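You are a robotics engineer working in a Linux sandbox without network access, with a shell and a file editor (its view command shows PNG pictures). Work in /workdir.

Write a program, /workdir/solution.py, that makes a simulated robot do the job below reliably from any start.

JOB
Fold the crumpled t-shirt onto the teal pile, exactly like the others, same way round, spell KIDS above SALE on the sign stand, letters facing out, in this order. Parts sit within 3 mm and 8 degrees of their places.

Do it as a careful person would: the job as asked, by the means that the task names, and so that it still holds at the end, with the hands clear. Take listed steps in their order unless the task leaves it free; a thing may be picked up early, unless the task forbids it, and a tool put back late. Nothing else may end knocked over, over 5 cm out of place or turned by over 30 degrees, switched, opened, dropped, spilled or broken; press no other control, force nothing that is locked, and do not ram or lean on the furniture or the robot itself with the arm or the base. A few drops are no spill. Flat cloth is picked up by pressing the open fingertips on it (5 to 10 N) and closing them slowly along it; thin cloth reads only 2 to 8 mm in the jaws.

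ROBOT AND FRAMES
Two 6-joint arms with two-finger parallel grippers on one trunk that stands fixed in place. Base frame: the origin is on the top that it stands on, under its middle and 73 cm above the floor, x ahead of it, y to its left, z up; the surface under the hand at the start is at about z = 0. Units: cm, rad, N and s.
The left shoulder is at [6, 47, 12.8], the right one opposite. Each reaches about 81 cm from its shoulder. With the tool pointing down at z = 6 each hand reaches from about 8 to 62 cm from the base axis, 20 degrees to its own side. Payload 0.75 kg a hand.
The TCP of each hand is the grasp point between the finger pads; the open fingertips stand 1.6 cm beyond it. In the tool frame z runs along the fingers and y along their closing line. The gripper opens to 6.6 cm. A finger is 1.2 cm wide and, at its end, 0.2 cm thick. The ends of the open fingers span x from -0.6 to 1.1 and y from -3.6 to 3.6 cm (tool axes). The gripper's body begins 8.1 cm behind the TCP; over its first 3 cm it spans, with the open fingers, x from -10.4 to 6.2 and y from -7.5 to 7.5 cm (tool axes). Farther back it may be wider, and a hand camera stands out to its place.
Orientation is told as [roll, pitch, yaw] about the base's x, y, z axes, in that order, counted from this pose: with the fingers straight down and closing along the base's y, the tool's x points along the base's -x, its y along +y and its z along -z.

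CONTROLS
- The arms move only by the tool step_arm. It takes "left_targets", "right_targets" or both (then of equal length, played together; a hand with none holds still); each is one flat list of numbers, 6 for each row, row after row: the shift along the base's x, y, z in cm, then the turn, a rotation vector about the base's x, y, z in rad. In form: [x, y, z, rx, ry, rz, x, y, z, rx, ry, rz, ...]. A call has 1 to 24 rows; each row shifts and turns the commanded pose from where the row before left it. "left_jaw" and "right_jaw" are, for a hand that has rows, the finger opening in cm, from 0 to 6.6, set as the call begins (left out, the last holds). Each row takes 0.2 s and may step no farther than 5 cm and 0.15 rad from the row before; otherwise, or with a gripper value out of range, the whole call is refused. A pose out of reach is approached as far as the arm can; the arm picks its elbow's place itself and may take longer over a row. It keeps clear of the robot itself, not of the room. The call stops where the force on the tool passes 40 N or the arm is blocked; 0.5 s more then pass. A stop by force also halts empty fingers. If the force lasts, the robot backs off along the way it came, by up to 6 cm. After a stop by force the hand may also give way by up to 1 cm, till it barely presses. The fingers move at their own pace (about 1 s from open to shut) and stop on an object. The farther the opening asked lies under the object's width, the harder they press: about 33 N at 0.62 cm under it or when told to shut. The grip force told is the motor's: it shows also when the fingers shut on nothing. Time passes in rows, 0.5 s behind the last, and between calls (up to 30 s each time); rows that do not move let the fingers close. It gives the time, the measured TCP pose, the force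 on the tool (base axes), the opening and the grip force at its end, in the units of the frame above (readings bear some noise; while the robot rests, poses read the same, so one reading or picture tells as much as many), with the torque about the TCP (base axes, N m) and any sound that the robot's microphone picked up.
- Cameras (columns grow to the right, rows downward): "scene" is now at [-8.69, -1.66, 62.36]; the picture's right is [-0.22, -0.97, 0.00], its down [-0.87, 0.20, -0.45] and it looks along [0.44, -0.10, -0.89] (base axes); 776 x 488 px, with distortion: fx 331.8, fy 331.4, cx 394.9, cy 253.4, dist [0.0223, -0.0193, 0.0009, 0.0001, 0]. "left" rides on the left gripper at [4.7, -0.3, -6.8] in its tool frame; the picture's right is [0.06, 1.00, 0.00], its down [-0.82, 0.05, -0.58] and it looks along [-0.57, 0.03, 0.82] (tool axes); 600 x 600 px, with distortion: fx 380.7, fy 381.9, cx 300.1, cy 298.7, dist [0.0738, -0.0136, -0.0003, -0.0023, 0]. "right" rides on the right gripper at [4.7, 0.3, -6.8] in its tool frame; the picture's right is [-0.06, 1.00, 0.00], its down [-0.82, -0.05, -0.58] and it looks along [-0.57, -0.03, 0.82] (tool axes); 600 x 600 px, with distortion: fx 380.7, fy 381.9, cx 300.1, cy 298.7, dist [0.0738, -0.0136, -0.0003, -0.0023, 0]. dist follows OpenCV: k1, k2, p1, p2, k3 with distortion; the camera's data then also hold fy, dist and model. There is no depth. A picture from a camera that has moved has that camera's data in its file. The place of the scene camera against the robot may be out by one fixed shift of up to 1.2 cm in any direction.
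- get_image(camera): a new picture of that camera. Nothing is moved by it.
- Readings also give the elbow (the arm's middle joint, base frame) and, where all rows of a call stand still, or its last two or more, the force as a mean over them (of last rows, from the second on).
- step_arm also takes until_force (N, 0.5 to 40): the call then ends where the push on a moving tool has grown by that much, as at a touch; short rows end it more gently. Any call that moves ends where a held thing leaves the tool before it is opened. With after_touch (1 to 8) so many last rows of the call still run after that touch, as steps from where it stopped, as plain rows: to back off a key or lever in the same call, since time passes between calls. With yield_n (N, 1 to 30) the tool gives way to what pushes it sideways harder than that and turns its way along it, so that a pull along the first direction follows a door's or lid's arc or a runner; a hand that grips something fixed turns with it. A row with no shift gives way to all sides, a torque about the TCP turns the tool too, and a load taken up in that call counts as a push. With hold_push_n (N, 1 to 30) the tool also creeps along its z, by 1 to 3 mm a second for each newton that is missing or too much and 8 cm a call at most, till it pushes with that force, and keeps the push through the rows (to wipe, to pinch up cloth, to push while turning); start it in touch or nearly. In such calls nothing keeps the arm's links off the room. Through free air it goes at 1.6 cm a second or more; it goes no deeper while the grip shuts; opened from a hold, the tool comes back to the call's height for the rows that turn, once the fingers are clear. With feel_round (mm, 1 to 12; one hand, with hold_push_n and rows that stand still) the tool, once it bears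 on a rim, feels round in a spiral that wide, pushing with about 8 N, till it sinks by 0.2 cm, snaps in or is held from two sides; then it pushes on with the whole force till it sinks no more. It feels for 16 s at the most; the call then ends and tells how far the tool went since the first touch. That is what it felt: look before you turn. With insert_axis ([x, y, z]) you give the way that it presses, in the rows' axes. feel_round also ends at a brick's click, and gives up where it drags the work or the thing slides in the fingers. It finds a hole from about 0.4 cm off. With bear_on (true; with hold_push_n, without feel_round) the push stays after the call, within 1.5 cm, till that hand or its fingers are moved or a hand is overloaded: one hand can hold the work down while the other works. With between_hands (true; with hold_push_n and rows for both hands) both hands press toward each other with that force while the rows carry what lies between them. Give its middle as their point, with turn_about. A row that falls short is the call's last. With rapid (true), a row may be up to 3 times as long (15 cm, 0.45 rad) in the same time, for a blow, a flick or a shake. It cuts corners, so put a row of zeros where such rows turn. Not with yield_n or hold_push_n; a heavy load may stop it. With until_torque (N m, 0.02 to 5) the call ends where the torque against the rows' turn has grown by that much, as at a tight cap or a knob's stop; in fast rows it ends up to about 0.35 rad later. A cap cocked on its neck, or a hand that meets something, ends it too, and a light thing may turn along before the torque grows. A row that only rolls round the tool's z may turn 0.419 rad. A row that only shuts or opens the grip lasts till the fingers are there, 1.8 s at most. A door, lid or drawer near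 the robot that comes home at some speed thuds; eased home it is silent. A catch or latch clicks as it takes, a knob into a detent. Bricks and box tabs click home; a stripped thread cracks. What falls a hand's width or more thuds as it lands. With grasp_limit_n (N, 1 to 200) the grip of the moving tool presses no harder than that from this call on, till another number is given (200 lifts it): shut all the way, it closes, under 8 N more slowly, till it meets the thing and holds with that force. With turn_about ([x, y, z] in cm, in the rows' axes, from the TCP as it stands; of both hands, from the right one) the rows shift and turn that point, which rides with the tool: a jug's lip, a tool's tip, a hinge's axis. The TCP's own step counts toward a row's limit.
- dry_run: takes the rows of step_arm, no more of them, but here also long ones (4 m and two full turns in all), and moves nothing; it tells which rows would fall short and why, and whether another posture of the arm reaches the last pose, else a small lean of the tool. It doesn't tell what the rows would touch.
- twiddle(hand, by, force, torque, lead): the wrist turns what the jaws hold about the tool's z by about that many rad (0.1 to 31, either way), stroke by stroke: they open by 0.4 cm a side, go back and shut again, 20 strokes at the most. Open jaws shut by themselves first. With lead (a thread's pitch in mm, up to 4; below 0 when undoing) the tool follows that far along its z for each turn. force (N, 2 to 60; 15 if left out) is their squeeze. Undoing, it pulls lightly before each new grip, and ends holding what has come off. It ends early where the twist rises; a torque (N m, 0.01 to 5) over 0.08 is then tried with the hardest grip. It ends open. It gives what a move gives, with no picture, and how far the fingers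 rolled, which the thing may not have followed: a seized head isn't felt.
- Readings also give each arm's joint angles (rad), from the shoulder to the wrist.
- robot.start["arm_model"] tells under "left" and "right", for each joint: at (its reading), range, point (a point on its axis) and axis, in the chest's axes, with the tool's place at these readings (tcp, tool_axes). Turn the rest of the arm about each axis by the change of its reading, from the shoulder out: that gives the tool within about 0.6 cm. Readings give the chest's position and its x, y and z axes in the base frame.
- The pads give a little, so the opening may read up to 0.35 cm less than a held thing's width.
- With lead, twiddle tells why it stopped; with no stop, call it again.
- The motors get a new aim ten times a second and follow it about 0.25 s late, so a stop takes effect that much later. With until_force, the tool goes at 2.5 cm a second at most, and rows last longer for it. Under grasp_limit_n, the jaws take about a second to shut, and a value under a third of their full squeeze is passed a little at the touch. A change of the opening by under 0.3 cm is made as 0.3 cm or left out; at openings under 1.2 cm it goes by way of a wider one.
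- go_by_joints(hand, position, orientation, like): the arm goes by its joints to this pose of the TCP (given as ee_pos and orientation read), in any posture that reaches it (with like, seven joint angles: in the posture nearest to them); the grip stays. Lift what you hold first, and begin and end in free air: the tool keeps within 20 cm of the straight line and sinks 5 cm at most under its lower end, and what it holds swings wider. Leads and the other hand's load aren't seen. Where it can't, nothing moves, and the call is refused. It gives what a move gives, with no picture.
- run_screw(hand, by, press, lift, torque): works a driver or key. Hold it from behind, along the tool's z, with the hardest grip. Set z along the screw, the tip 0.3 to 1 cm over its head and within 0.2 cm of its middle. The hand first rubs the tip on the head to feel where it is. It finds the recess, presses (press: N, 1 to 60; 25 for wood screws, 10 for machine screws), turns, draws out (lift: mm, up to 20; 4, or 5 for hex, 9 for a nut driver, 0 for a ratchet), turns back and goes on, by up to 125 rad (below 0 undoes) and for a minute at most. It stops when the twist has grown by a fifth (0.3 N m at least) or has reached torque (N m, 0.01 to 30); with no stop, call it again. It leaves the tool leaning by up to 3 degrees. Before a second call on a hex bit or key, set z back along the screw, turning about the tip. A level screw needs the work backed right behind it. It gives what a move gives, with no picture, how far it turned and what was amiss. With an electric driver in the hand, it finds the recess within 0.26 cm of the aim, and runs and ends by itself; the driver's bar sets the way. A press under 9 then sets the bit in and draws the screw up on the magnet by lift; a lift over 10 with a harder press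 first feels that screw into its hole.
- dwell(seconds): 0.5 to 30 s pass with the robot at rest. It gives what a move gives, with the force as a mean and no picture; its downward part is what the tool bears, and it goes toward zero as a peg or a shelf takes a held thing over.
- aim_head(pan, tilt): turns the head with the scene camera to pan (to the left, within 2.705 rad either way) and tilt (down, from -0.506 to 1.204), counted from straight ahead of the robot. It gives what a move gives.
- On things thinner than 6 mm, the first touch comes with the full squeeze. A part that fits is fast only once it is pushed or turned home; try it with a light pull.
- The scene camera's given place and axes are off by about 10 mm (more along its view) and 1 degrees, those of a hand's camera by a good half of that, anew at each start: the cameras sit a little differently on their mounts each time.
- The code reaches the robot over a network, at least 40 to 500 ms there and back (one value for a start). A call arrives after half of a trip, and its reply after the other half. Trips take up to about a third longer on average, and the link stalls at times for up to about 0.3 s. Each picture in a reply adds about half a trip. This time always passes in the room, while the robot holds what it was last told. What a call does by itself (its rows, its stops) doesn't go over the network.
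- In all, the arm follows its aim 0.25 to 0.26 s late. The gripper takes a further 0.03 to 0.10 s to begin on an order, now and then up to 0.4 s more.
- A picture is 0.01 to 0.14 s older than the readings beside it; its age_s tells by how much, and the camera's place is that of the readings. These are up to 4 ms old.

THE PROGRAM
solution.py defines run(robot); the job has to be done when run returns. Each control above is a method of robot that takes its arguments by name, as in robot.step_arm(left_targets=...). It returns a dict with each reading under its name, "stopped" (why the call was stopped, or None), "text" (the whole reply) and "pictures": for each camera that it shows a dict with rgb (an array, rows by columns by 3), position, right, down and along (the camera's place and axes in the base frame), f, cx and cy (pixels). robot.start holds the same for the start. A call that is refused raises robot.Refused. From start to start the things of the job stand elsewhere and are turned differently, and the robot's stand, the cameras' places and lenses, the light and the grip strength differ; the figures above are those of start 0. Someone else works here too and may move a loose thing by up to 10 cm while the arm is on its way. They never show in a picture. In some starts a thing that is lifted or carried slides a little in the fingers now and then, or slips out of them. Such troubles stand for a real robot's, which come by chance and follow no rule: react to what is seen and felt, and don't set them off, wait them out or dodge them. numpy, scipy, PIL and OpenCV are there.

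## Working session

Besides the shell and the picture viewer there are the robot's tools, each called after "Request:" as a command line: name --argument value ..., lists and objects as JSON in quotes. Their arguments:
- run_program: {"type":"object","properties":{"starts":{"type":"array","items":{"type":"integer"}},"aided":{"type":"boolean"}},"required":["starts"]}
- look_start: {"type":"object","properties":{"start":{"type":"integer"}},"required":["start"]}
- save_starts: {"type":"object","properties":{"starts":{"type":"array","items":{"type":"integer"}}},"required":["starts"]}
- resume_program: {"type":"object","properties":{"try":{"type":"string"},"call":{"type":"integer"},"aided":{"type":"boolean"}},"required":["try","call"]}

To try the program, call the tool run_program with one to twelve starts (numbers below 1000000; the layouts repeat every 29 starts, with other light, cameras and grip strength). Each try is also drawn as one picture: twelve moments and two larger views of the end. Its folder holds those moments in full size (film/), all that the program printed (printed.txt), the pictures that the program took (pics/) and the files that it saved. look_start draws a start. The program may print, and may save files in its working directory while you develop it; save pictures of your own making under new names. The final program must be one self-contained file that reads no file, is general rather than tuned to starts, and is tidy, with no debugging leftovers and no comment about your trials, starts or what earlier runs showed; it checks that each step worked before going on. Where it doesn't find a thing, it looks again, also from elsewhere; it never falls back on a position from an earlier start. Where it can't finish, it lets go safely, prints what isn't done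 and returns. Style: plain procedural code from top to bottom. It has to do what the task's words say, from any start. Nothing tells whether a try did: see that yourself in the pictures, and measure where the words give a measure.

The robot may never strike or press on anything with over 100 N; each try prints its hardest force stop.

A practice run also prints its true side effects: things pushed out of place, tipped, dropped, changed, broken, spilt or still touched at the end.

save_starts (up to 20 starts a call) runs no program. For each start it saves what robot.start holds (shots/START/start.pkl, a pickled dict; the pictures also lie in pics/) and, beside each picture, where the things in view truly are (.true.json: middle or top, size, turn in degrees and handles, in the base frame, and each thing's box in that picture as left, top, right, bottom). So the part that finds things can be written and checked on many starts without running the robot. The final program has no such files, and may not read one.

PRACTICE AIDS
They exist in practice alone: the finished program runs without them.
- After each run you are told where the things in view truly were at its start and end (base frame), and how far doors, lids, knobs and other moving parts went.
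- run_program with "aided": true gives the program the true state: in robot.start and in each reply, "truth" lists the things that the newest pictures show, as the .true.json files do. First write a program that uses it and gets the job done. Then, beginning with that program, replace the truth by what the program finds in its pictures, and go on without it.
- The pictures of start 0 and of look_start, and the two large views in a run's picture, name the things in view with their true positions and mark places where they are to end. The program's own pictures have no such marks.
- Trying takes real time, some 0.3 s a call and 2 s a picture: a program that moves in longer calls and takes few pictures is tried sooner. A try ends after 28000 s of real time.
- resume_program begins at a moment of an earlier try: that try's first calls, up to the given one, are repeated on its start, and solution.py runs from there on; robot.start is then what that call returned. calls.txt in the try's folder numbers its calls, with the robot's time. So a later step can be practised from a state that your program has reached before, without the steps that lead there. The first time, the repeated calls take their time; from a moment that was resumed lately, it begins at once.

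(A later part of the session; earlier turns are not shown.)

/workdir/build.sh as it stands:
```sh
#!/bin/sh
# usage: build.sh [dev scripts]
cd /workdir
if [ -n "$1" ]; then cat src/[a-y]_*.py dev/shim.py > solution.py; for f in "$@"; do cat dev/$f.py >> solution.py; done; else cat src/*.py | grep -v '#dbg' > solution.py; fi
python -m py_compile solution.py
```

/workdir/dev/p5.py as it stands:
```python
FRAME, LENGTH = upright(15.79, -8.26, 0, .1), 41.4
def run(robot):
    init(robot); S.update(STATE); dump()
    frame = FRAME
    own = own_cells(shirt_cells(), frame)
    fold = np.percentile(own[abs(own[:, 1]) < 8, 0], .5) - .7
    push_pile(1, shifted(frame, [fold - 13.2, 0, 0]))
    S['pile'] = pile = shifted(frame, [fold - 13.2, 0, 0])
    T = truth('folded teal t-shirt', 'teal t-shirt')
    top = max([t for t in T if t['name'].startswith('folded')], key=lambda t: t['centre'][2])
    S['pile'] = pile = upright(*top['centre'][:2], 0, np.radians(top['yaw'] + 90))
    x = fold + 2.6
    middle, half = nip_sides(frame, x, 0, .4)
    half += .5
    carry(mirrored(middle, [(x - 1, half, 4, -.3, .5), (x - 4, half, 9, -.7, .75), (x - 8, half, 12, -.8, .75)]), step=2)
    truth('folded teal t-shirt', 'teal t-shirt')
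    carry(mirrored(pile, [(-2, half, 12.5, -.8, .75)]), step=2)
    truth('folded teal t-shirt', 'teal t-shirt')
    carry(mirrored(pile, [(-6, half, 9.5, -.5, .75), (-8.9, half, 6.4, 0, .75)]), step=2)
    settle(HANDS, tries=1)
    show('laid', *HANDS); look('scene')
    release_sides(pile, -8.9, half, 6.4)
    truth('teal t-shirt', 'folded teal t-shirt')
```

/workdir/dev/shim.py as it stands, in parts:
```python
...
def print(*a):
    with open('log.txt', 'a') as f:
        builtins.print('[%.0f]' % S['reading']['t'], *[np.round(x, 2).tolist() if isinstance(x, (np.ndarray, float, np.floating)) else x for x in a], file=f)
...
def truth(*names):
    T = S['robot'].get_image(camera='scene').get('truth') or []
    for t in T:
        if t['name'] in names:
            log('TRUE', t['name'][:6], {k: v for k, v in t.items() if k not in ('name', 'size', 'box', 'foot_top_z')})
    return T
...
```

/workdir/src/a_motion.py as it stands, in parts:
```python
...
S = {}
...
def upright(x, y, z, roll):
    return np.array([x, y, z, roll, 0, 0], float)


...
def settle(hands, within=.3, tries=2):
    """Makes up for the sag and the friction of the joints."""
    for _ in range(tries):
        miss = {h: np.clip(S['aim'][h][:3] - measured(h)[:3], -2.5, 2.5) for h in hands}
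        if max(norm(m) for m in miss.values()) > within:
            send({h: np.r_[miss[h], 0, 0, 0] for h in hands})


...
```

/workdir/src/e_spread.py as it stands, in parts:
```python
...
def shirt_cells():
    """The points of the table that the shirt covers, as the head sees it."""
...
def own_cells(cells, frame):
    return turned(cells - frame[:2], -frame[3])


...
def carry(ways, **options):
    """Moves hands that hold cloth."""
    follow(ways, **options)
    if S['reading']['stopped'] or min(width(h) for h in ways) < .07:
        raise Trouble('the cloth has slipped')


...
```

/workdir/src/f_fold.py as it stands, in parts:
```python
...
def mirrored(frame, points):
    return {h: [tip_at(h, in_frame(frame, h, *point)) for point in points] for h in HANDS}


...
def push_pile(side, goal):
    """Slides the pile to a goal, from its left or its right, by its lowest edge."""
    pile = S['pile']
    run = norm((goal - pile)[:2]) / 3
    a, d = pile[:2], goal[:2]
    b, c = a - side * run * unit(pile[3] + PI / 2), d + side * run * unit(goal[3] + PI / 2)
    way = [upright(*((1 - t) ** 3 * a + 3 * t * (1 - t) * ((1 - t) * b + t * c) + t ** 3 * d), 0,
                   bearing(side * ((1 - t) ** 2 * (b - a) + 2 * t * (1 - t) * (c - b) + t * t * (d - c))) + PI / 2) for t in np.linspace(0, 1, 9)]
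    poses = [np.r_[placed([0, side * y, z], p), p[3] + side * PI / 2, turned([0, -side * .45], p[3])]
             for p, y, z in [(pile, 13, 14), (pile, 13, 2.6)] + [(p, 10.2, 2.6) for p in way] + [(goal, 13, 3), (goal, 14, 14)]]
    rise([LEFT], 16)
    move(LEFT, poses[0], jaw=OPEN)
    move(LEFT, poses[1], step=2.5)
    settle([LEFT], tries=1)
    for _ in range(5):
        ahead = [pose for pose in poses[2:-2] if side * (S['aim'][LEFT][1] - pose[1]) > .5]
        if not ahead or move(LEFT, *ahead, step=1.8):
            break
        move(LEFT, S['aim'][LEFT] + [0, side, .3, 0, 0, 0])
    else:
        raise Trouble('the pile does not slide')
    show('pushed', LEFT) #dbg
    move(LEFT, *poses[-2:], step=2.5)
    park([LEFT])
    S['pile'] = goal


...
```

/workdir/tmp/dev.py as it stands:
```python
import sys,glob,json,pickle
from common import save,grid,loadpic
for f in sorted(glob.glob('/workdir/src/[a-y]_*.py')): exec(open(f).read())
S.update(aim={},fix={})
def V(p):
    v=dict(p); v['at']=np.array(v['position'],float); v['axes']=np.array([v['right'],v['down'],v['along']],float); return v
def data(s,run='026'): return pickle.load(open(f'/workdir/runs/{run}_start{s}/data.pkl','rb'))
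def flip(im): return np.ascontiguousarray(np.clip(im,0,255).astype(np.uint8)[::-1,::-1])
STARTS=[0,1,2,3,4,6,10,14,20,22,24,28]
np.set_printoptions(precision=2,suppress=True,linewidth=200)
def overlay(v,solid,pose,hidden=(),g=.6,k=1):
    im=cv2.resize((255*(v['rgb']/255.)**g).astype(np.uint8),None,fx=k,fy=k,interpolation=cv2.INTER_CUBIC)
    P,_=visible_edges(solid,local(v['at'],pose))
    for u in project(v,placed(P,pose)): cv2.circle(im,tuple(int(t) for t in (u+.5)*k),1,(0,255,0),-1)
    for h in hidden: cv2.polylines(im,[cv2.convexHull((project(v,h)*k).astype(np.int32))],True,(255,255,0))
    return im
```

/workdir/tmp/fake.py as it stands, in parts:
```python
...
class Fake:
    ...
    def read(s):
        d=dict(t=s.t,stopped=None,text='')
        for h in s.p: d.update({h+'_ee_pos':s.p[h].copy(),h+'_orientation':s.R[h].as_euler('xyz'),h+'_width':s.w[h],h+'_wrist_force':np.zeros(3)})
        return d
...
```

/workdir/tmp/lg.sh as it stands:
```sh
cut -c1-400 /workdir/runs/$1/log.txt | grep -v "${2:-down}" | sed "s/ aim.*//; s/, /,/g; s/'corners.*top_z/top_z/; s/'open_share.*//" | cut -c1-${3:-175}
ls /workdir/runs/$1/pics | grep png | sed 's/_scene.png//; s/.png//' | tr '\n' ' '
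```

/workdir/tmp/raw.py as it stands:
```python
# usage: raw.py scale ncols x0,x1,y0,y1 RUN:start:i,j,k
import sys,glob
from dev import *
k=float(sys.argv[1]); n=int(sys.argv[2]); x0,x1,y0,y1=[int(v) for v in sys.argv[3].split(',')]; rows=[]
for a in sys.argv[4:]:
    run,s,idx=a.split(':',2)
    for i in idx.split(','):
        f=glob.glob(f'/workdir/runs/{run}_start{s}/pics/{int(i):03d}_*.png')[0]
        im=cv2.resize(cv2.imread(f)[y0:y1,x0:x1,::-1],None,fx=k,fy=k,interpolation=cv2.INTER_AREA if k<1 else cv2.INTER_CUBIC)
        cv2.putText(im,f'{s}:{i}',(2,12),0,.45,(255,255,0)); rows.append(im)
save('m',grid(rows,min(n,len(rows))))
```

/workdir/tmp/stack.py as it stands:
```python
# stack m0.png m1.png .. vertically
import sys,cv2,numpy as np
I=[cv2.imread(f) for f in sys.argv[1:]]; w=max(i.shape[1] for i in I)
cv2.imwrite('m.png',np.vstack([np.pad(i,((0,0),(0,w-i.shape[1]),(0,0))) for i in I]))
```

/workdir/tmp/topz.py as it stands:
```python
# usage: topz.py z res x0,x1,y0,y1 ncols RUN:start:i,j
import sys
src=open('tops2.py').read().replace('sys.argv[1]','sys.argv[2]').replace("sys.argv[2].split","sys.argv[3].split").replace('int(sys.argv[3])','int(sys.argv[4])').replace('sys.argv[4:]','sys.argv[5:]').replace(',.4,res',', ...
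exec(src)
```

View /workdir/tmp/m.png

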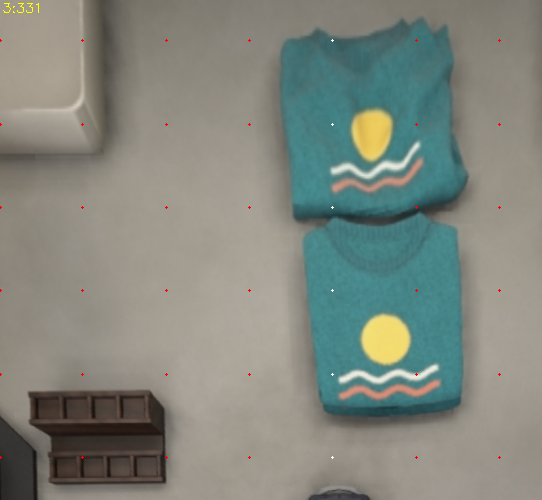

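View /workdir/runs/046_start3/film.png

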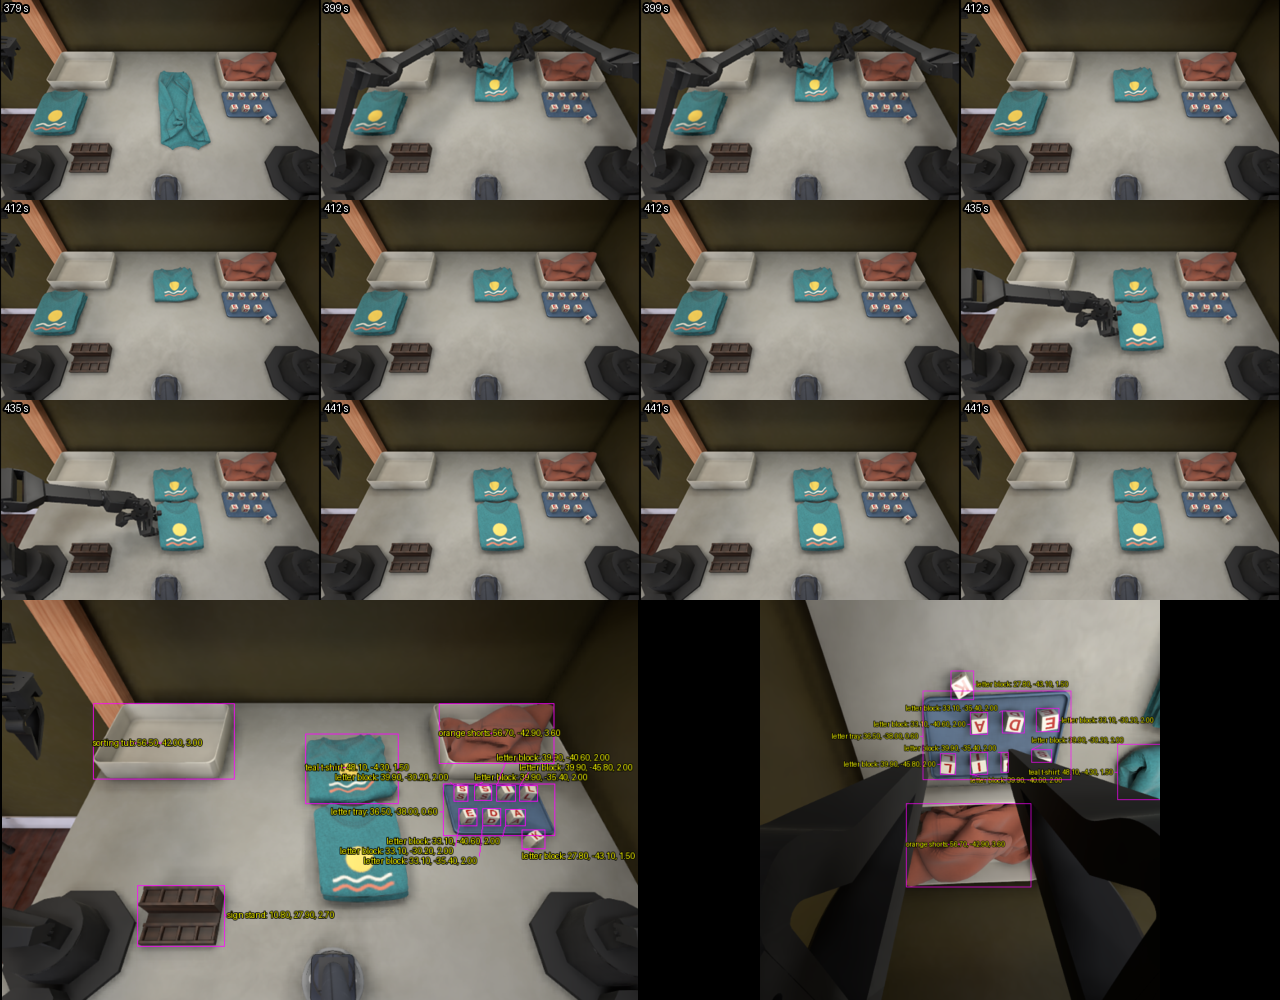

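```bash
cd /workdir
python - <<'E'
s=open('dev/p5.py').read()
a=s.index("    push_pile(1"); b=s.index("    x = fold + 2.6")
s=s[:a]+"    pile = S['pile']\n"+s[b:]
s=s.replace("    frame = FRAME\n","    frame = FRAME; S['pile'] = upright(25, -6.2, 0, .08)\n")
s=s.replace("    own = own_cells(shirt_cells(), frame)\n    fold = np.percentile(own[abs(own[:, 1]) < 8, 0], .5) - .7\n","    fold = 22.75\n")
open('dev/p5.py','w').write(s)
E
cat dev/p5.py | head -14; ./build.sh st3 p5
```

```text
FRAME, LENGTH = upright(15.79, -8.26, 0, .1), 41.4

def run(robot):
    init(robot); S.update(STATE); dump()
    frame = FRAME; S['pile'] = upright(25, -6.2, 0, .08)
    fold = 22.75
    pile = S['pile']
    x = fold + 2.6
    middle, half = nip_sides(frame, x, 0, .4)
    half += .5
    carry(mirrored(middle, [(x - 1, half, 4, -.3, .5), (x - 4, half, 9, -.7, .75), (x - 8, half, 12, -.8, .75)]), step=2)
    truth('folded teal t-shirt', 'teal t-shirt')
    carry(mirrored(pile, [(-2, half, 12.5, -.8, .75)]), step=2)
```

Request:
resume_program --try "046_start3" --call 286 --aided true

```text
start 3: the program ran to its end; ended at 464 s after 18 calls; force stops 4, the hardest at 40 N; side effects: sale tee pile was pushed out of place; sale tee pile was pushed out of place; sale tee pile is still touched; picture: runs/047_start3/film.png
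truly, at the start (base frame, cm): teal t-shirt middle [32.8, -4.9, 3.0], its own corners (two of the hem, then the upper outer ends) [[32.0, 2.2, 0.2], [32.6, -3.3, 0.1], [22.6, -8.5, 0.1], [40.3, 1.1, 0.1]], the middle of its top edge [30.1, -13.6, 0.4], 20% lying open; sign stand middle [36.2, 25.8, 2.7], turned -87.0 degrees; letter block middle [39.9, -35.4, 2.0], turned -87.0 degrees; letter block middle [33.1, -40.6, 2.0], turned -87.0 degrees; letter block middle [39.9, -45.8, 2.0], turned -99.0 degrees; letter block middle [33.1, -30.2, 2.0], turned -83.0 degrees; letter block middle [27.8, -43.1, 1.5], turned -61.0 degrees; letter block middle [39.9, -40.6, 2.0], turned -83.0 degrees; letter block middle [33.1, -35.4, 2.0], turned -99.0 degrees; letter block middle [39.9, -30.2, 2.0], turned -99.0 degrees; folded teal t-shirt middle [31.9, 46.6, 3.1], turned -88.0 degrees; folded teal t-shirt middle [32.3, 46.3, 1.0], turned -89.0 degrees; letter tray middle [36.5, -38.0, 0.6], turned -90.0 degrees; sorting tub middle [56.5, 42.0, 3.0], turned -90.0 degrees; orange shorts middle [56.7, -42.9, 3.6], its own corners (two of the hem, then the upper outer ends) [[61.5, -46.9, 0.5], [59.5, -35.9, 0.5], [61.8, -34.2, 3.0], [65.8, -47.2, 0.9]], the middle of its top edge [57.5, -34.4, 4.9], 19% lying open; sorting tub middle [56.5, -42.0, 3.0], turned -90.0 degrees
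truly, at the end (base frame, cm): teal t-shirt middle [22.7, -4.9, 6.3], its own corners (two of the hem, then the upper outer ends) [[28.5, -2.8, 8.5], [25.2, -5.6, 7.2], [29.6, -8.9, 6.4], [22.8, 1.1, 6.8]], the middle of its top edge [30.6, -1.3, 4.2], 27% lying open; sign stand middle [10.8, 27.9, 2.7], turned -90.0 degrees; letter block middle [39.9, -35.4, 2.0], turned -87.0 degrees; letter block middle [33.1, -40.6, 2.0], turned -87.0 degrees; letter block middle [39.9, -45.8, 2.0], turned -99.0 degrees; letter block middle [33.1, -30.2, 2.0], turned -83.0 degrees; letter block middle [27.8, -43.1, 1.5], turned -61.0 degrees; letter block middle [39.9, -40.6, 2.0], turned -83.0 degrees; letter block middle [33.1, -35.4, 2.0], turned -99.0 degrees; letter block middle [39.9, -30.2, 2.0], turned -99.0 degrees; letter tray middle [36.5, -38.0, 0.6], turned -90.0 degrees; orange shorts middle [56.7, -42.9, 3.6], its own corners (two of the hem, then the upper outer ends) [[61.5, -46.9, 0.5], [59.5, -35.9, 0.5], [61.8, -34.2, 3.0], [65.8, -47.2, 0.9]], the middle of its top edge [57.5, -34.4, 4.9], 19% lying open; sorting tub middle [56.5, -42.0, 3.0], turned -90.0 degrees; sorting tub middle [56.5, 42.0, 3.0], turned -90.0 degrees
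```

```bash
cd /workdir/tmp; sh lg.sh 047_start3 down 260
```

```text
[441] outline [[0.0,0.0,0.0,0.0,0.0,0.0,10.7,10.5,10.6,10.8,10.4,9.6],[0.0,0.0,0.0,0.0,0.0,0.0,10.5,10.0,9.5,9.7,10.2,9.6]] [24.45,45.95]
[449] nip left [40.4,2.26,2.99,0.11,0.04,-0.19] w 0.5 F [-3.3,5.1,5.5]
[449] nip right [41.73,-13.59,2.5,0.09,-0.01,0.2] w 0.7 F [-4.7,-4.8,5.7]
[452] TRUE teal t {'centre': [36.8,-5.3,5.4],top_z': 13.4,'own_corners': [[40.6,-4.0,0.8],[36.9,-6.8,2.6],[41.7,-9.7,2.6],[35.2,0.6,3.1]],'lies_open': 0.25,'neck': [46.4,-2.9,0.6]}
[452] TRUE folded {'centre': [25.2,-6.3,4.5],'yaw': -87.0,'tilt': 0}
[452] TRUE folded {'centre': [18.6,-7.5,5.1],'yaw': -83.0,'tilt': 22}
[454] TRUE teal t {'centre': [28.4,-4.9,7.5],top_z': 14.2,'own_corners': [[33.7,-3.3,3.6],[29.7,-6.1,5.7],[33.4,-9.8,4.8],[28.8,1.7,7.2]],'lies_open': 0.25,'neck': [37.0,-2.6,0.5]}
[454] TRUE folded {'centre': [25.3,-6.1,4.6],'yaw': -86.0,'tilt': 0}
[454] TRUE folded {'centre': [15.8,-8.4,3.4],'yaw': -81.0,'tilt': 10}
[457] laid left [15.35,3.24,7.69,0.09,0.04,-0.75] w 0.48 F [0.3,-2.4,1.7]
[457] laid right [16.86,-16.99,7.59,0.08,-0.06,0.75] w 0.53 F [0.4,1.8,2.4]
[464] TRUE teal t {'centre': [22.7,-4.9,6.3],top_z': 9.9,'own_corners': [[28.5,-2.8,8.5],[25.2,-5.6,7.2],[29.6,-8.9,6.4],[22.7,1.1,6.8]],'lies_open': 0.27,'neck': [30.6,-1.3,4.3]}
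333 334 341 343 346 351 
```

```bash
cd /workdir/tmp; python raw.py 2.0 4 340,510,120,400 047:3:341,343,346,351
```

```text
(no output)
```

View /workdir/tmp/m.png

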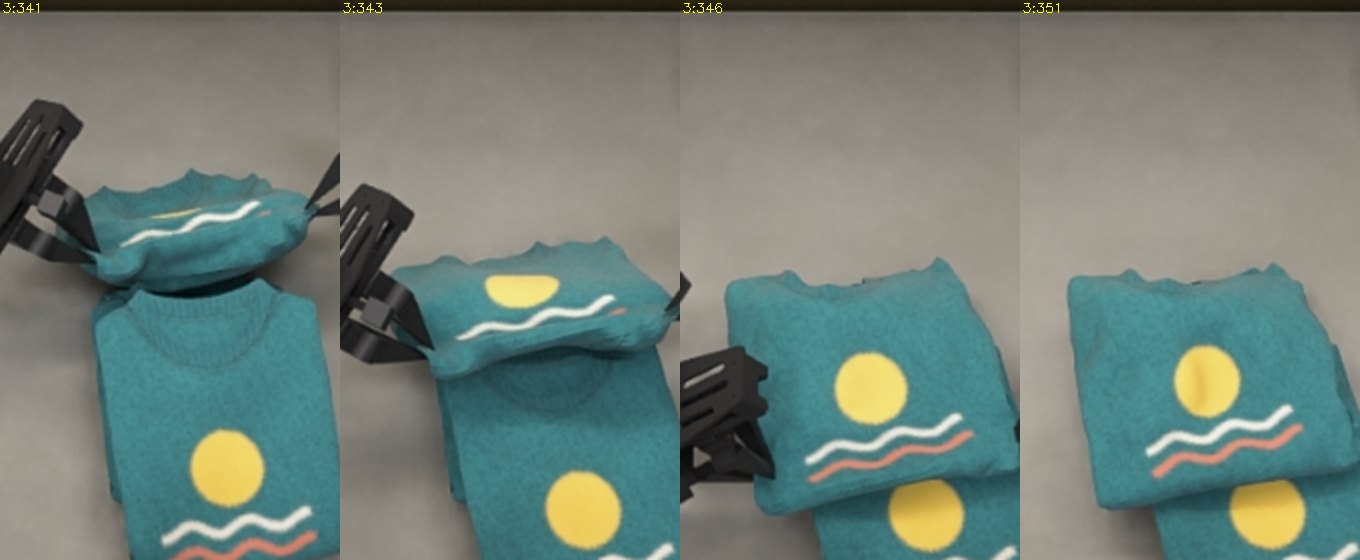

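```bash
cd /workdir
python - <<'E'
s=open('dev/p5.py').read()
a=s.index("    carry(mirrored(middle, [(x - 1"); b=s.index("    settle(HANDS")
s=s[:a]+'''    carry(mirrored(middle, [(x + 1.2, half, 3.5, -.3, .5), (x + 3.5, half, 9, -.8, .75), (x + 5, half, 16, -1.2, .9), (x + 2, half, 24, -1.4, .9)]), step=3.5)
    carry(mirrored(pile, [(10.8, half, 26.5, -1.4, .9)]), step=3.5)
    truth('folded teal t-shirt', 'teal t-shirt')
    carry(mirrored(pile, [(9, half, 23, -1.4, .9), (3, half, 19, -1.2, .9), (-3, half, 14, -.9, .8), (-7, half, 9.5, -.5, .75), (-8.9, half, 6.4, 0, .75)]), step=2.5)
'''+s[b:]
open('dev/p5.py','w').write(s)
E
./build.sh st3 p5
```

```text
(no output)
```

Request:
resume_program --try "046_start3" --call 286 --aided true

```text
start 3: the program ran to its end; ended at 467 s after 17 calls; force stops 0; side effects: sale tee pile was pushed out of place; picture: runs/048_start3/film.png
truly, at the start (base frame, cm): teal t-shirt middle [32.8, -4.9, 3.0], its own corners (two of the hem, then the upper outer ends) [[32.0, 2.2, 0.2], [32.6, -3.3, 0.1], [22.6, -8.5, 0.1], [40.3, 1.1, 0.1]], the middle of its top edge [30.1, -13.6, 0.4], 20% lying open; sign stand middle [36.2, 25.8, 2.7], turned -87.0 degrees; letter block middle [39.9, -35.4, 2.0], turned -87.0 degrees; letter block middle [33.1, -40.6, 2.0], turned -87.0 degrees; letter block middle [39.9, -45.8, 2.0], turned -99.0 degrees; letter block middle [33.1, -30.2, 2.0], turned -83.0 degrees; letter block middle [27.8, -43.1, 1.5], turned -61.0 degrees; letter block middle [39.9, -40.6, 2.0], turned -83.0 degrees; letter block middle [33.1, -35.4, 2.0], turned -99.0 degrees; letter block middle [39.9, -30.2, 2.0], turned -99.0 degrees; folded teal t-shirt middle [31.9, 46.6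, 3.1], turned -88.0 degrees; folded teal t-shirt middle [32.3, 46.3, 1.0], turned -89.0 degrees; letter tray middle [36.5, -38.0, 0.6], turned -90.0 degrees; sorting tub middle [56.5, 42.0, 3.0], turned -90.0 degrees; orange shorts middle [56.7, -42.9, 3.6], its own corners (two of the hem, then the upper outer ends) [[61.5, -46.9, 0.5], [59.5, -35.9, 0.5], [61.8, -34.2, 3.0], [65.8, -47.2, 0.9]], the middle of its top edge [57.5, -34.4, 4.9], 19% lying open; sorting tub middle [56.5, -42.0, 3.0], turned -90.0 degrees
truly, at the end (base frame, cm): teal t-shirt middle [22.4, -5.5, 5.3], its own corners (two of the hem, then the upper outer ends) [[29.7, 1.4, 5.7], [26.6, -9.1, 5.1], [30.3, -11.5, 5.6], [23.0, 2.9, 4.9]], the middle of its top edge [33.9, -2.5, 4.5], 33% lying open; sign stand middle [10.8, 27.9, 2.7], turned -90.0 degrees; letter block middle [39.9, -35.4, 2.0], turned -87.0 degrees; letter block middle [33.1, -40.6, 2.0], turned -87.0 degrees; letter block middle [39.9, -45.8, 2.0], turned -99.0 degrees; letter block middle [33.1, -30.2, 2.0], turned -83.0 degrees; letter block middle [27.8, -43.1, 1.5], turned -61.0 degrees; letter block middle [39.9, -40.6, 2.0], turned -83.0 degrees; letter block middle [33.1, -35.4, 2.0], turned -99.0 degrees; letter block middle [39.9, -30.2, 2.0], turned -99.0 degrees; letter tray middle [36.5, -38.0, 0.6], turned -90.0 degrees; orange shorts middle [56.7, -42.9, 3.6], its own corners (two of the hem, then the upper outer ends) [[61.5, -46.9, 0.5], [59.5, -35.9, 0.5], [61.8, -34.2, 3.0], [65.8, -47.2, 0.9]], the middle of its top edge [57.5, -34.4, 4.9], 19% lying open; sorting tub middle [56.5, -42.0, 3.0], turned -90.0 degrees; sorting tub middle [56.5, 42.0, 3.0], turned -90.0 degrees
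```

```bash
cd /workdir/tmp; sh lg.sh 048_start3 down 260; python raw.py 2.0 4 340,510,120,400 048:3:2:
```

```text
[441] outline [[0.0,0.0,0.0,0.0,0.0,0.0,10.7,10.5,10.6,10.8,10.4,9.6],[0.0,0.0,0.0,0.0,0.0,0.0,10.5,10.0,9.5,9.7,10.2,9.6]] [24.45,45.95]
[450] nip left [40.41,2.24,3.0,0.11,0.04,-0.19] w 0.5 F [-3.7,5.6,5.6]
[450] nip right [41.75,-13.53,2.46,0.09,-0.01,0.2] w 0.7 F [-4.7,-4.7,5.5]
[455] TRUE teal t {'centre': [36.4,-4.9,17.8],top_z': 28.7,'own_corners': [[35.8,1.2,8.0],[35.5,-8.4,14.6],[38.7,-11.6,11.6],[34.1,2.8,15.2]],'lies_open': 0.12,'neck': [38.6,-3.9,7.1]}
[455] TRUE folded {'centre': [25.5,-5.6,3.1],'yaw': -87.0,'tilt': 0}
[455] TRUE folded {'centre': [26.0,-5.9,1.0],'yaw': -87.0,'tilt': 0}
[460] laid left [15.42,3.19,7.79,0.09,0.03,-0.76] w 0.45 F [0.1,-2.0,1.7]
[460] laid right [16.89,-16.91,7.65,0.09,-0.06,0.75] w 0.59 F [0.1,1.3,2.3]
[467] TRUE teal t {'centre': [22.4,-5.5,5.3],top_z': 8.3,'own_corners': [[29.7,1.4,5.7],[26.6,-9.1,5.1],[30.3,-11.5,5.6],[23.0,2.9,4.9]],'lies_open': 0.33,'neck': [33.9,-2.5,4.5]}
334 335 343 346 351 Traceback (most recent call last):
  File "/workdir/tmp/raw.py", line 8, in <module>
    f=glob.glob(f'/workdir/runs/{run}_start{s}/pics/{int(i):03d}_*.png')[0]
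                                                     ~~~^^^
ValueError: invalid literal for int() with base 10: '2:'
```

View /workdir/tmp/m.png

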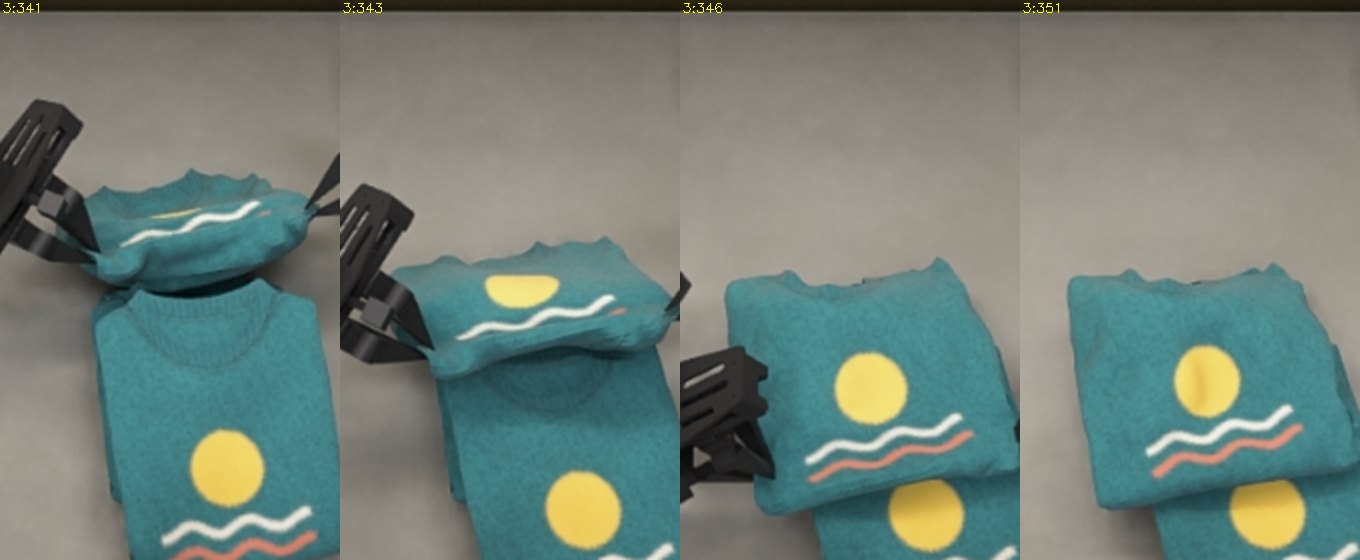

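```bash
cd /workdir/tmp; python raw.py 1.8 3 330,530,110,400 048:3:343,346,351; cp m.png m0.png; python topz.py 5.8 .075 8,44,-22,12 1 048:3:351; cp m.png m1.png; python stack.py m0.png m1.png
```

```text
(no output)
```

View /workdir/tmp/m.png

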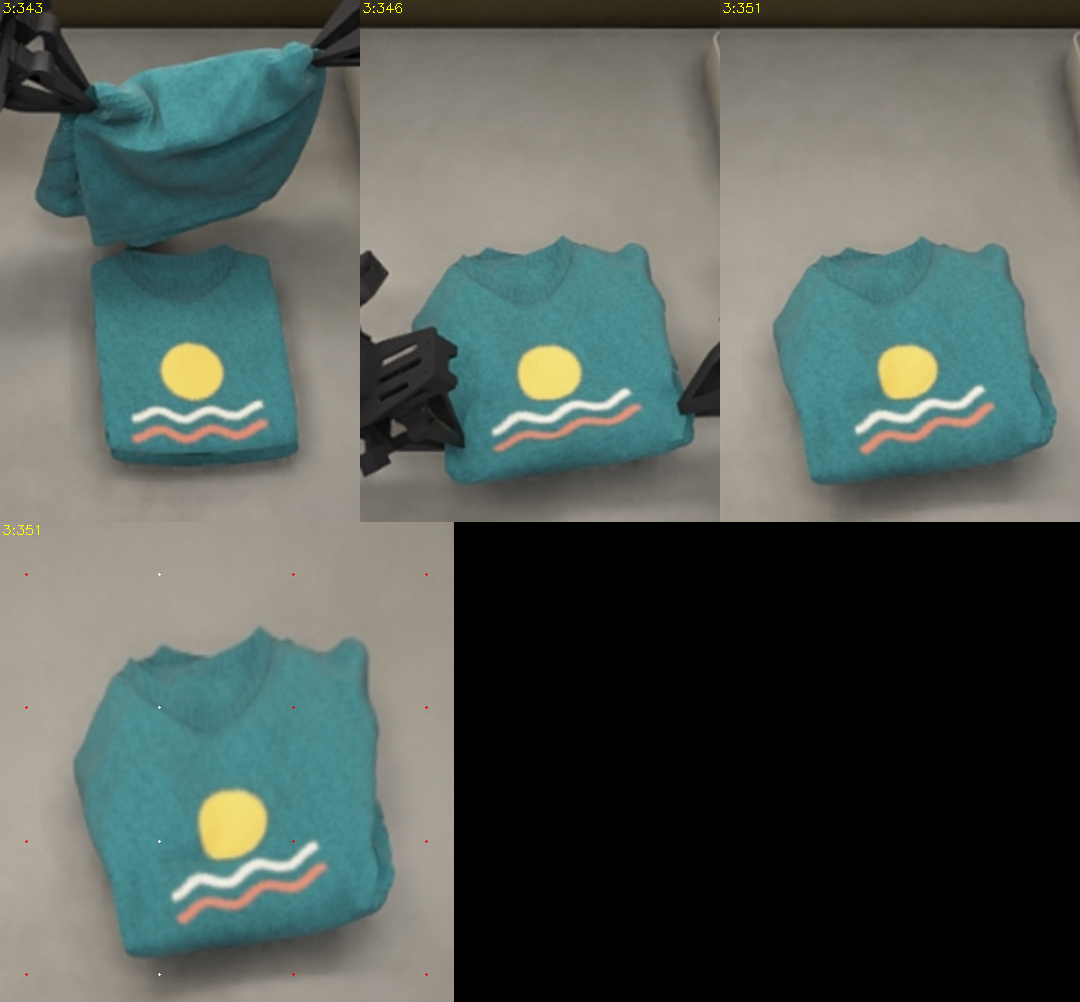

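```bash
cd /workdir
python - <<'E'
s=open('dev/p5.py').read()
a=s.index("    carry(mirrored(middle, [(x + 1.2"); b=s.index("    settle(HANDS")
s=s[:a]+'''    carry(mirrored(middle, [(x + 1, half, 3.5, -.3, .5), (x + 2.5, half, 8, -.8, .75), (x + 1.5, half, 12.5, -.9, .75)]), step=2)
    carry(mirrored(pile, [(7, half, 13, -.9, .75)]), step=2)
    truth('folded teal t-shirt', 'teal t-shirt')
    carry(mirrored(pile, [(0, half, 13, -.8, .75)]), step=2)
    truth('folded teal t-shirt', 'teal t-shirt')
    carry(mirrored(pile, [(-4.5, half, 10.5, -.6, .75), (-7.4, half, 6.6, 0, .75)]), step=2)
'''+s[b:].replace('-8.9','-7.4')
s=s.replace('upright(25, -6.2, 0, .08)','upright(25.7, -5.7, 0, .05)')
open('dev/p5.py','w').write(s)
E
./build.sh st3 p5
```

```text
(no output)
```

Request:
resume_program --try "046_start3" --call 286 --aided true

```text
start 3: the program ran to its end; ended at 467 s after 19 calls; force stops 0; side effects: sale tee pile was pushed out of place; picture: runs/049_start3/film.png
truly, at the start (base frame, cm): teal t-shirt middle [32.8, -4.9, 3.0], its own corners (two of the hem, then the upper outer ends) [[32.0, 2.2, 0.2], [32.6, -3.3, 0.1], [22.6, -8.5, 0.1], [40.3, 1.1, 0.1]], the middle of its top edge [30.1, -13.6, 0.4], 20% lying open; sign stand middle [36.2, 25.8, 2.7], turned -87.0 degrees; letter block middle [39.9, -35.4, 2.0], turned -87.0 degrees; letter block middle [33.1, -40.6, 2.0], turned -87.0 degrees; letter block middle [39.9, -45.8, 2.0], turned -99.0 degrees; letter block middle [33.1, -30.2, 2.0], turned -83.0 degrees; letter block middle [27.8, -43.1, 1.5], turned -61.0 degrees; letter block middle [39.9, -40.6, 2.0], turned -83.0 degrees; letter block middle [33.1, -35.4, 2.0], turned -99.0 degrees; letter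 block middle [39.9, -30.2, 2.0], turned -99.0 degrees; folded teal t-shirt middle [31.9, 46.6, 3.1], turned -88.0 degrees; folded teal t-shirt middle [32.3, 46.3, 1.0], turned -89.0 degrees; letter tray middle [36.5, -38.0, 0.6], turned -90.0 degrees; sorting tub middle [56.5, 42.0, 3.0], turned -90.0 degrees; orange shorts middle [56.7, -42.9, 3.6], its own corners (two of the hem, then the upper outer ends) [[61.5, -46.9, 0.5], [59.5, -35.9, 0.5], [61.8, -34.2, 3.0], [65.8, -47.2, 0.9]], the middle of its top edge [57.5, -34.4, 4.9], 19% lying open; sorting tub middle [56.5, -42.0, 3.0], turned -90.0 degrees
truly, at the end (base frame, cm): teal t-shirt middle [24.7, -4.7, 5.5], its own corners (two of the hem, then the upper outer ends) [[31.2, -2.8, 5.1], [27.2, -5.8, 4.9], [31.6, -9.0, 6.2], [24.8, 1.5, 5.4]], the middle of its top edge [35.9, -1.8, 4.4], 32% lying open; sign stand middle [10.8, 27.9, 2.7], turned -90.0 degrees; letter block middle [39.9, -35.4, 2.0], turned -87.0 degrees; letter block middle [33.1, -40.6, 2.0], turned -87.0 degrees; letter block middle [39.9, -45.8, 2.0], turned -99.0 degrees; letter block middle [33.1, -30.2, 2.0], turned -83.0 degrees; letter block middle [27.8, -43.1, 1.5], turned -61.0 degrees; letter block middle [39.9, -40.6, 2.0], turned -83.0 degrees; letter block middle [33.1, -35.4, 2.0], turned -99.0 degrees; letter block middle [39.9, -30.2, 2.0], turned -99.0 degrees; letter tray middle [36.5, -38.0, 0.6], turned -90.0 degrees; orange shorts middle [56.7, -42.9, 3.6], its own corners (two of the hem, then the upper outer ends) [[61.5, -46.9, 0.5], [59.5, -35.9, 0.5], [61.8, -34.2, 3.0], [65.8, -47.2, 0.9]], the middle of its top edge [57.5, -34.4, 4.9], 19% lying open; sorting tub middle [56.5, 42.0, 3.0], turned -90.0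 degrees; sorting tub middle [56.5, -42.0, 3.0], turned -90.0 degrees
```

```bash
cd /workdir/tmp; sh lg.sh 049_start3 down 260; P=$(ls ../runs/049_start3/pics | grep png | sed 's/_scene.png//' | tail -4 | tr '\n' ',' | sed 's/,$//'); python raw.py 1.7 4 330,530,110,400 049:3:$P;  cp m.png m0.png; python topz.py 5.8 .075 8,44,-22,12 1 049:3:${P##*,}; cp m.png m1.png; python stack.py m0.png m1.png
```

```text
[441] outline [[0.0,0.0,0.0,0.0,0.0,0.0,10.7,10.5,10.6,10.8,10.4,9.6],[0.0,0.0,0.0,0.0,0.0,0.0,10.5,10.0,9.5,9.7,10.2,9.6]] [25.19,45.96]
[450] nip left [40.41,2.24,3.0,0.11,0.04,-0.19] w 0.5 F [-3.7,5.6,5.6]
[450] nip right [41.75,-13.53,2.46,0.09,-0.01,0.2] w 0.7 F [-4.7,-4.7,5.5]
[455] TRUE teal t {'centre': [36.5,-4.4,6.4],top_z': 14.5,'own_corners': [[40.0,-3.4,0.8],[37.6,-6.0,4.2],[41.2,-9.2,2.6],[36.2,1.9,5.0]],'lies_open': 0.24,'neck': [45.6,-2.3,0.3]}
[455] TRUE folded {'centre': [25.5,-5.6,3.1],'yaw': -87.0,'tilt': 0}
[455] TRUE folded {'centre': [26.0,-5.9,1.0],'yaw': -87.0,'tilt': 0}
[456] TRUE teal t {'centre': [30.6,-4.6,7.9],top_z': 14.7,'own_corners': [[36.3,-3.2,5.4],[32.3,-6.0,5.9],[37.0,-9.4,6.1],[30.5,1.7,6.7]],'lies_open': 0.25,'neck': [38.8,-2.7,1.3]}
[456] TRUE folded {'centre': [25.5,-5.6,3.1],'yaw': -87.0,'tilt': 0}
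[456] TRUE folded {'centre': [26.0,-5.9,1.0],'yaw': -87.0,'tilt': 0}
[459] laid left [17.72,4.03,7.84,0.06,0.04,-0.75] w 0.45 F [0.7,-1.0,1.5]
[459] laid right [18.71,-16.13,7.77,0.05,-0.04,0.75] w 0.62 F [0.6,0.2,2.3]
[466] TRUE teal t {'centre': [24.7,-4.7,5.5],top_z': 8.0,'own_corners': [[31.2,-2.8,5.1],[27.2,-5.8,4.9],[31.6,-9.0,6.2],[24.8,1.5,5.4]],'lies_open': 0.32,'neck': [35.9,-1.8,4.4]}
334 335 343 345 348 353 
```

View /workdir/tmp/m.png

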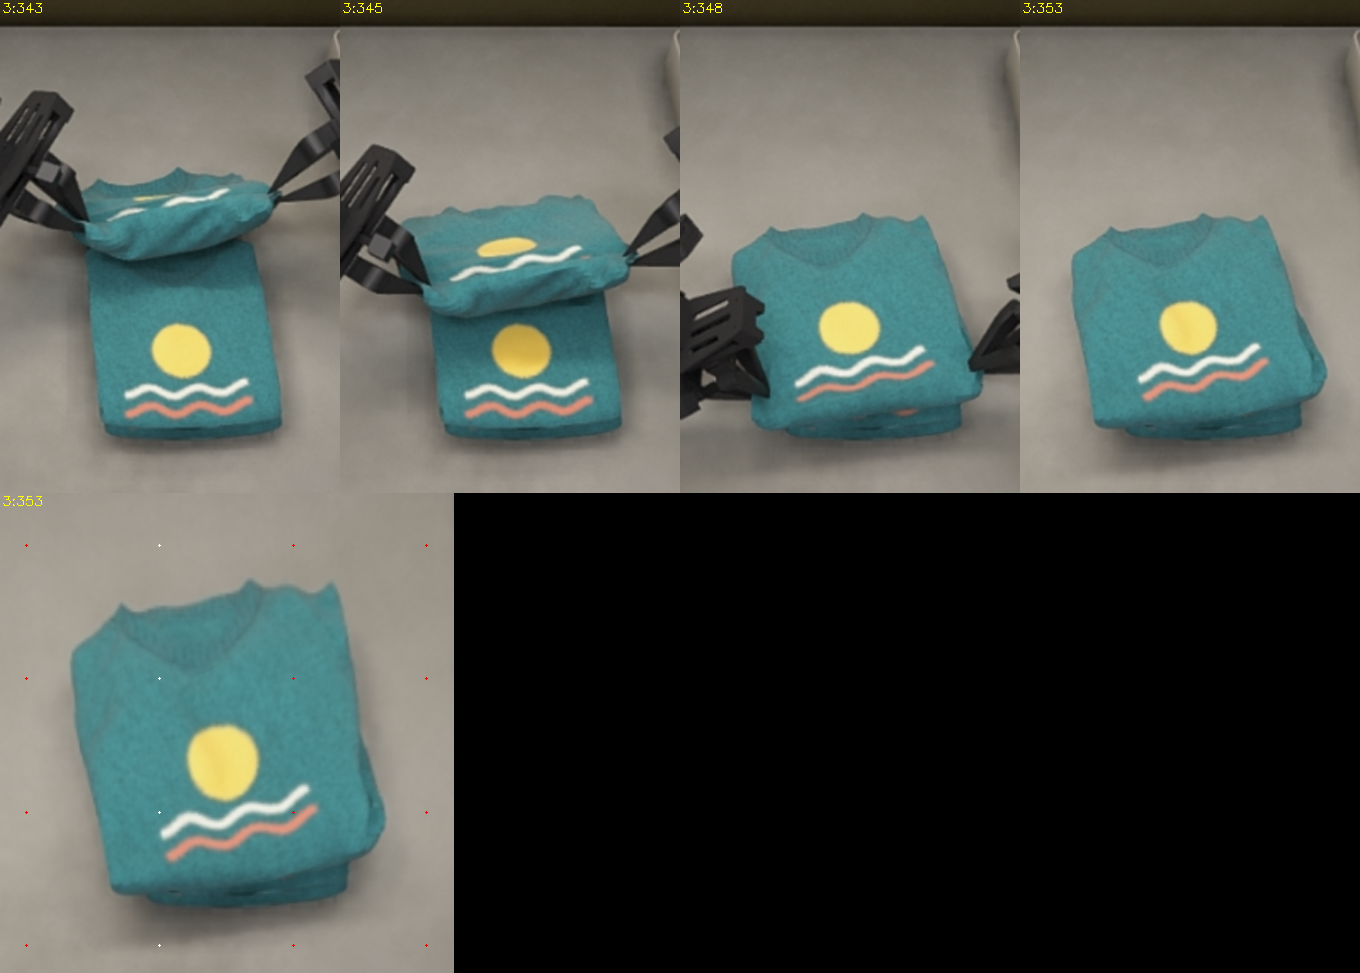

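```bash
cd /workdir
cat tmp/dev.py | head -30; cat tmp/dry.py; python - <<'E'
import json,glob
for s in (0,1,3,20):
    f=sorted(glob.glob(f'/workdir/shots/{s}/pics/*scene*.true.json'))[0]
    T=json.load(open(f)); T=T if isinstance(T,list) else T.get('things',T)
    print(s,[(t['name'][:8],t['centre'][:2]) for t in T if 'tray' in t['name'] or 'tub' in t['name'] or 'folded' in t['name']])
E
```

```text
import sys,glob,json,pickle
from common import save,grid,loadpic
for f in sorted(glob.glob('/workdir/src/[a-y]_*.py')): exec(open(f).read())
S.update(aim={},fix={})
def V(p):
    v=dict(p); v['at']=np.array(v['position'],float); v['axes']=np.array([v['right'],v['down'],v['along']],float); return v
def data(s,run='026'): return pickle.load(open(f'/workdir/runs/{run}_start{s}/data.pkl','rb'))
def flip(im): return np.ascontiguousarray(np.clip(im,0,255).astype(np.uint8)[::-1,::-1])
STARTS=[0,1,2,3,4,6,10,14,20,22,24,28]
np.set_printoptions(precision=2,suppress=True,linewidth=200)
def overlay(v,solid,pose,hidden=(),g=.6,k=1):
    im=cv2.resize((255*(v['rgb']/255.)**g).astype(np.uint8),None,fx=k,fy=k,interpolation=cv2.INTER_CUBIC)
    P,_=visible_edges(solid,local(v['at'],pose))
    for u in project(v,placed(P,pose)): cv2.circle(im,tuple(int(t) for t in (u+.5)*k),1,(0,255,0),-1)
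    for h in hidden: cv2.polylines(im,[cv2.convexHull((project(v,h)*k).astype(np.int32))],True,(255,255,0))
    return im
# dry check of solution.py with a canned picture: dry.py RUN start picno
import sys,builtins
from fake import Fake,loadpic
import numpy as np
g={}; exec(open('/workdir/solution.py').read(),g)
pl=g['plan']
def chk(ways,step):
    t=pl(ways,step)
    for h in t:
        bad=[p for p in t[h] if not g['within_reach'](h,p[:3],g['reachable'](h,p)[None,4:])[0]]
        if bad: builtins.print('   BAD',h,len(bad),bad[len(bad)//2])
    return t
g['plan']=chk; g['dump']=lambda *a:0; g['truth']=lambda *a:0
g['print']=g['log']=lambda *a:builtins.print('[%.0f]'%g['S']['reading']['t'],*a)
g['show']=lambda tag,*hs:[builtins.print(tag,h,g['measured'](h)) for h in hs]
if len(sys.argv)>4: exec(sys.argv[4],g)
g['run'](Fake(loadpic(f'/workdir/runs/{sys.argv[1]}_start{sys.argv[2]}/pics/{int(sys.argv[3]):03d}_scene')))
0 [('letter t', [36.5, -33.0]), ('sorting ', [56.5, -37.0])]
1 [('letter t', [36.5, -38.0])]
3 [('folded t', [31.9, 46.6]), ('folded t', [32.3, 46.3]), ('letter t', [36.5, -38.0]), ('sorting ', [56.5, 42.0]), ('sorting ', [56.5, -42.0])]
20 [('letter t', [31.5, -38.0]), ('sorting ', [51.5, -42.0])]
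```

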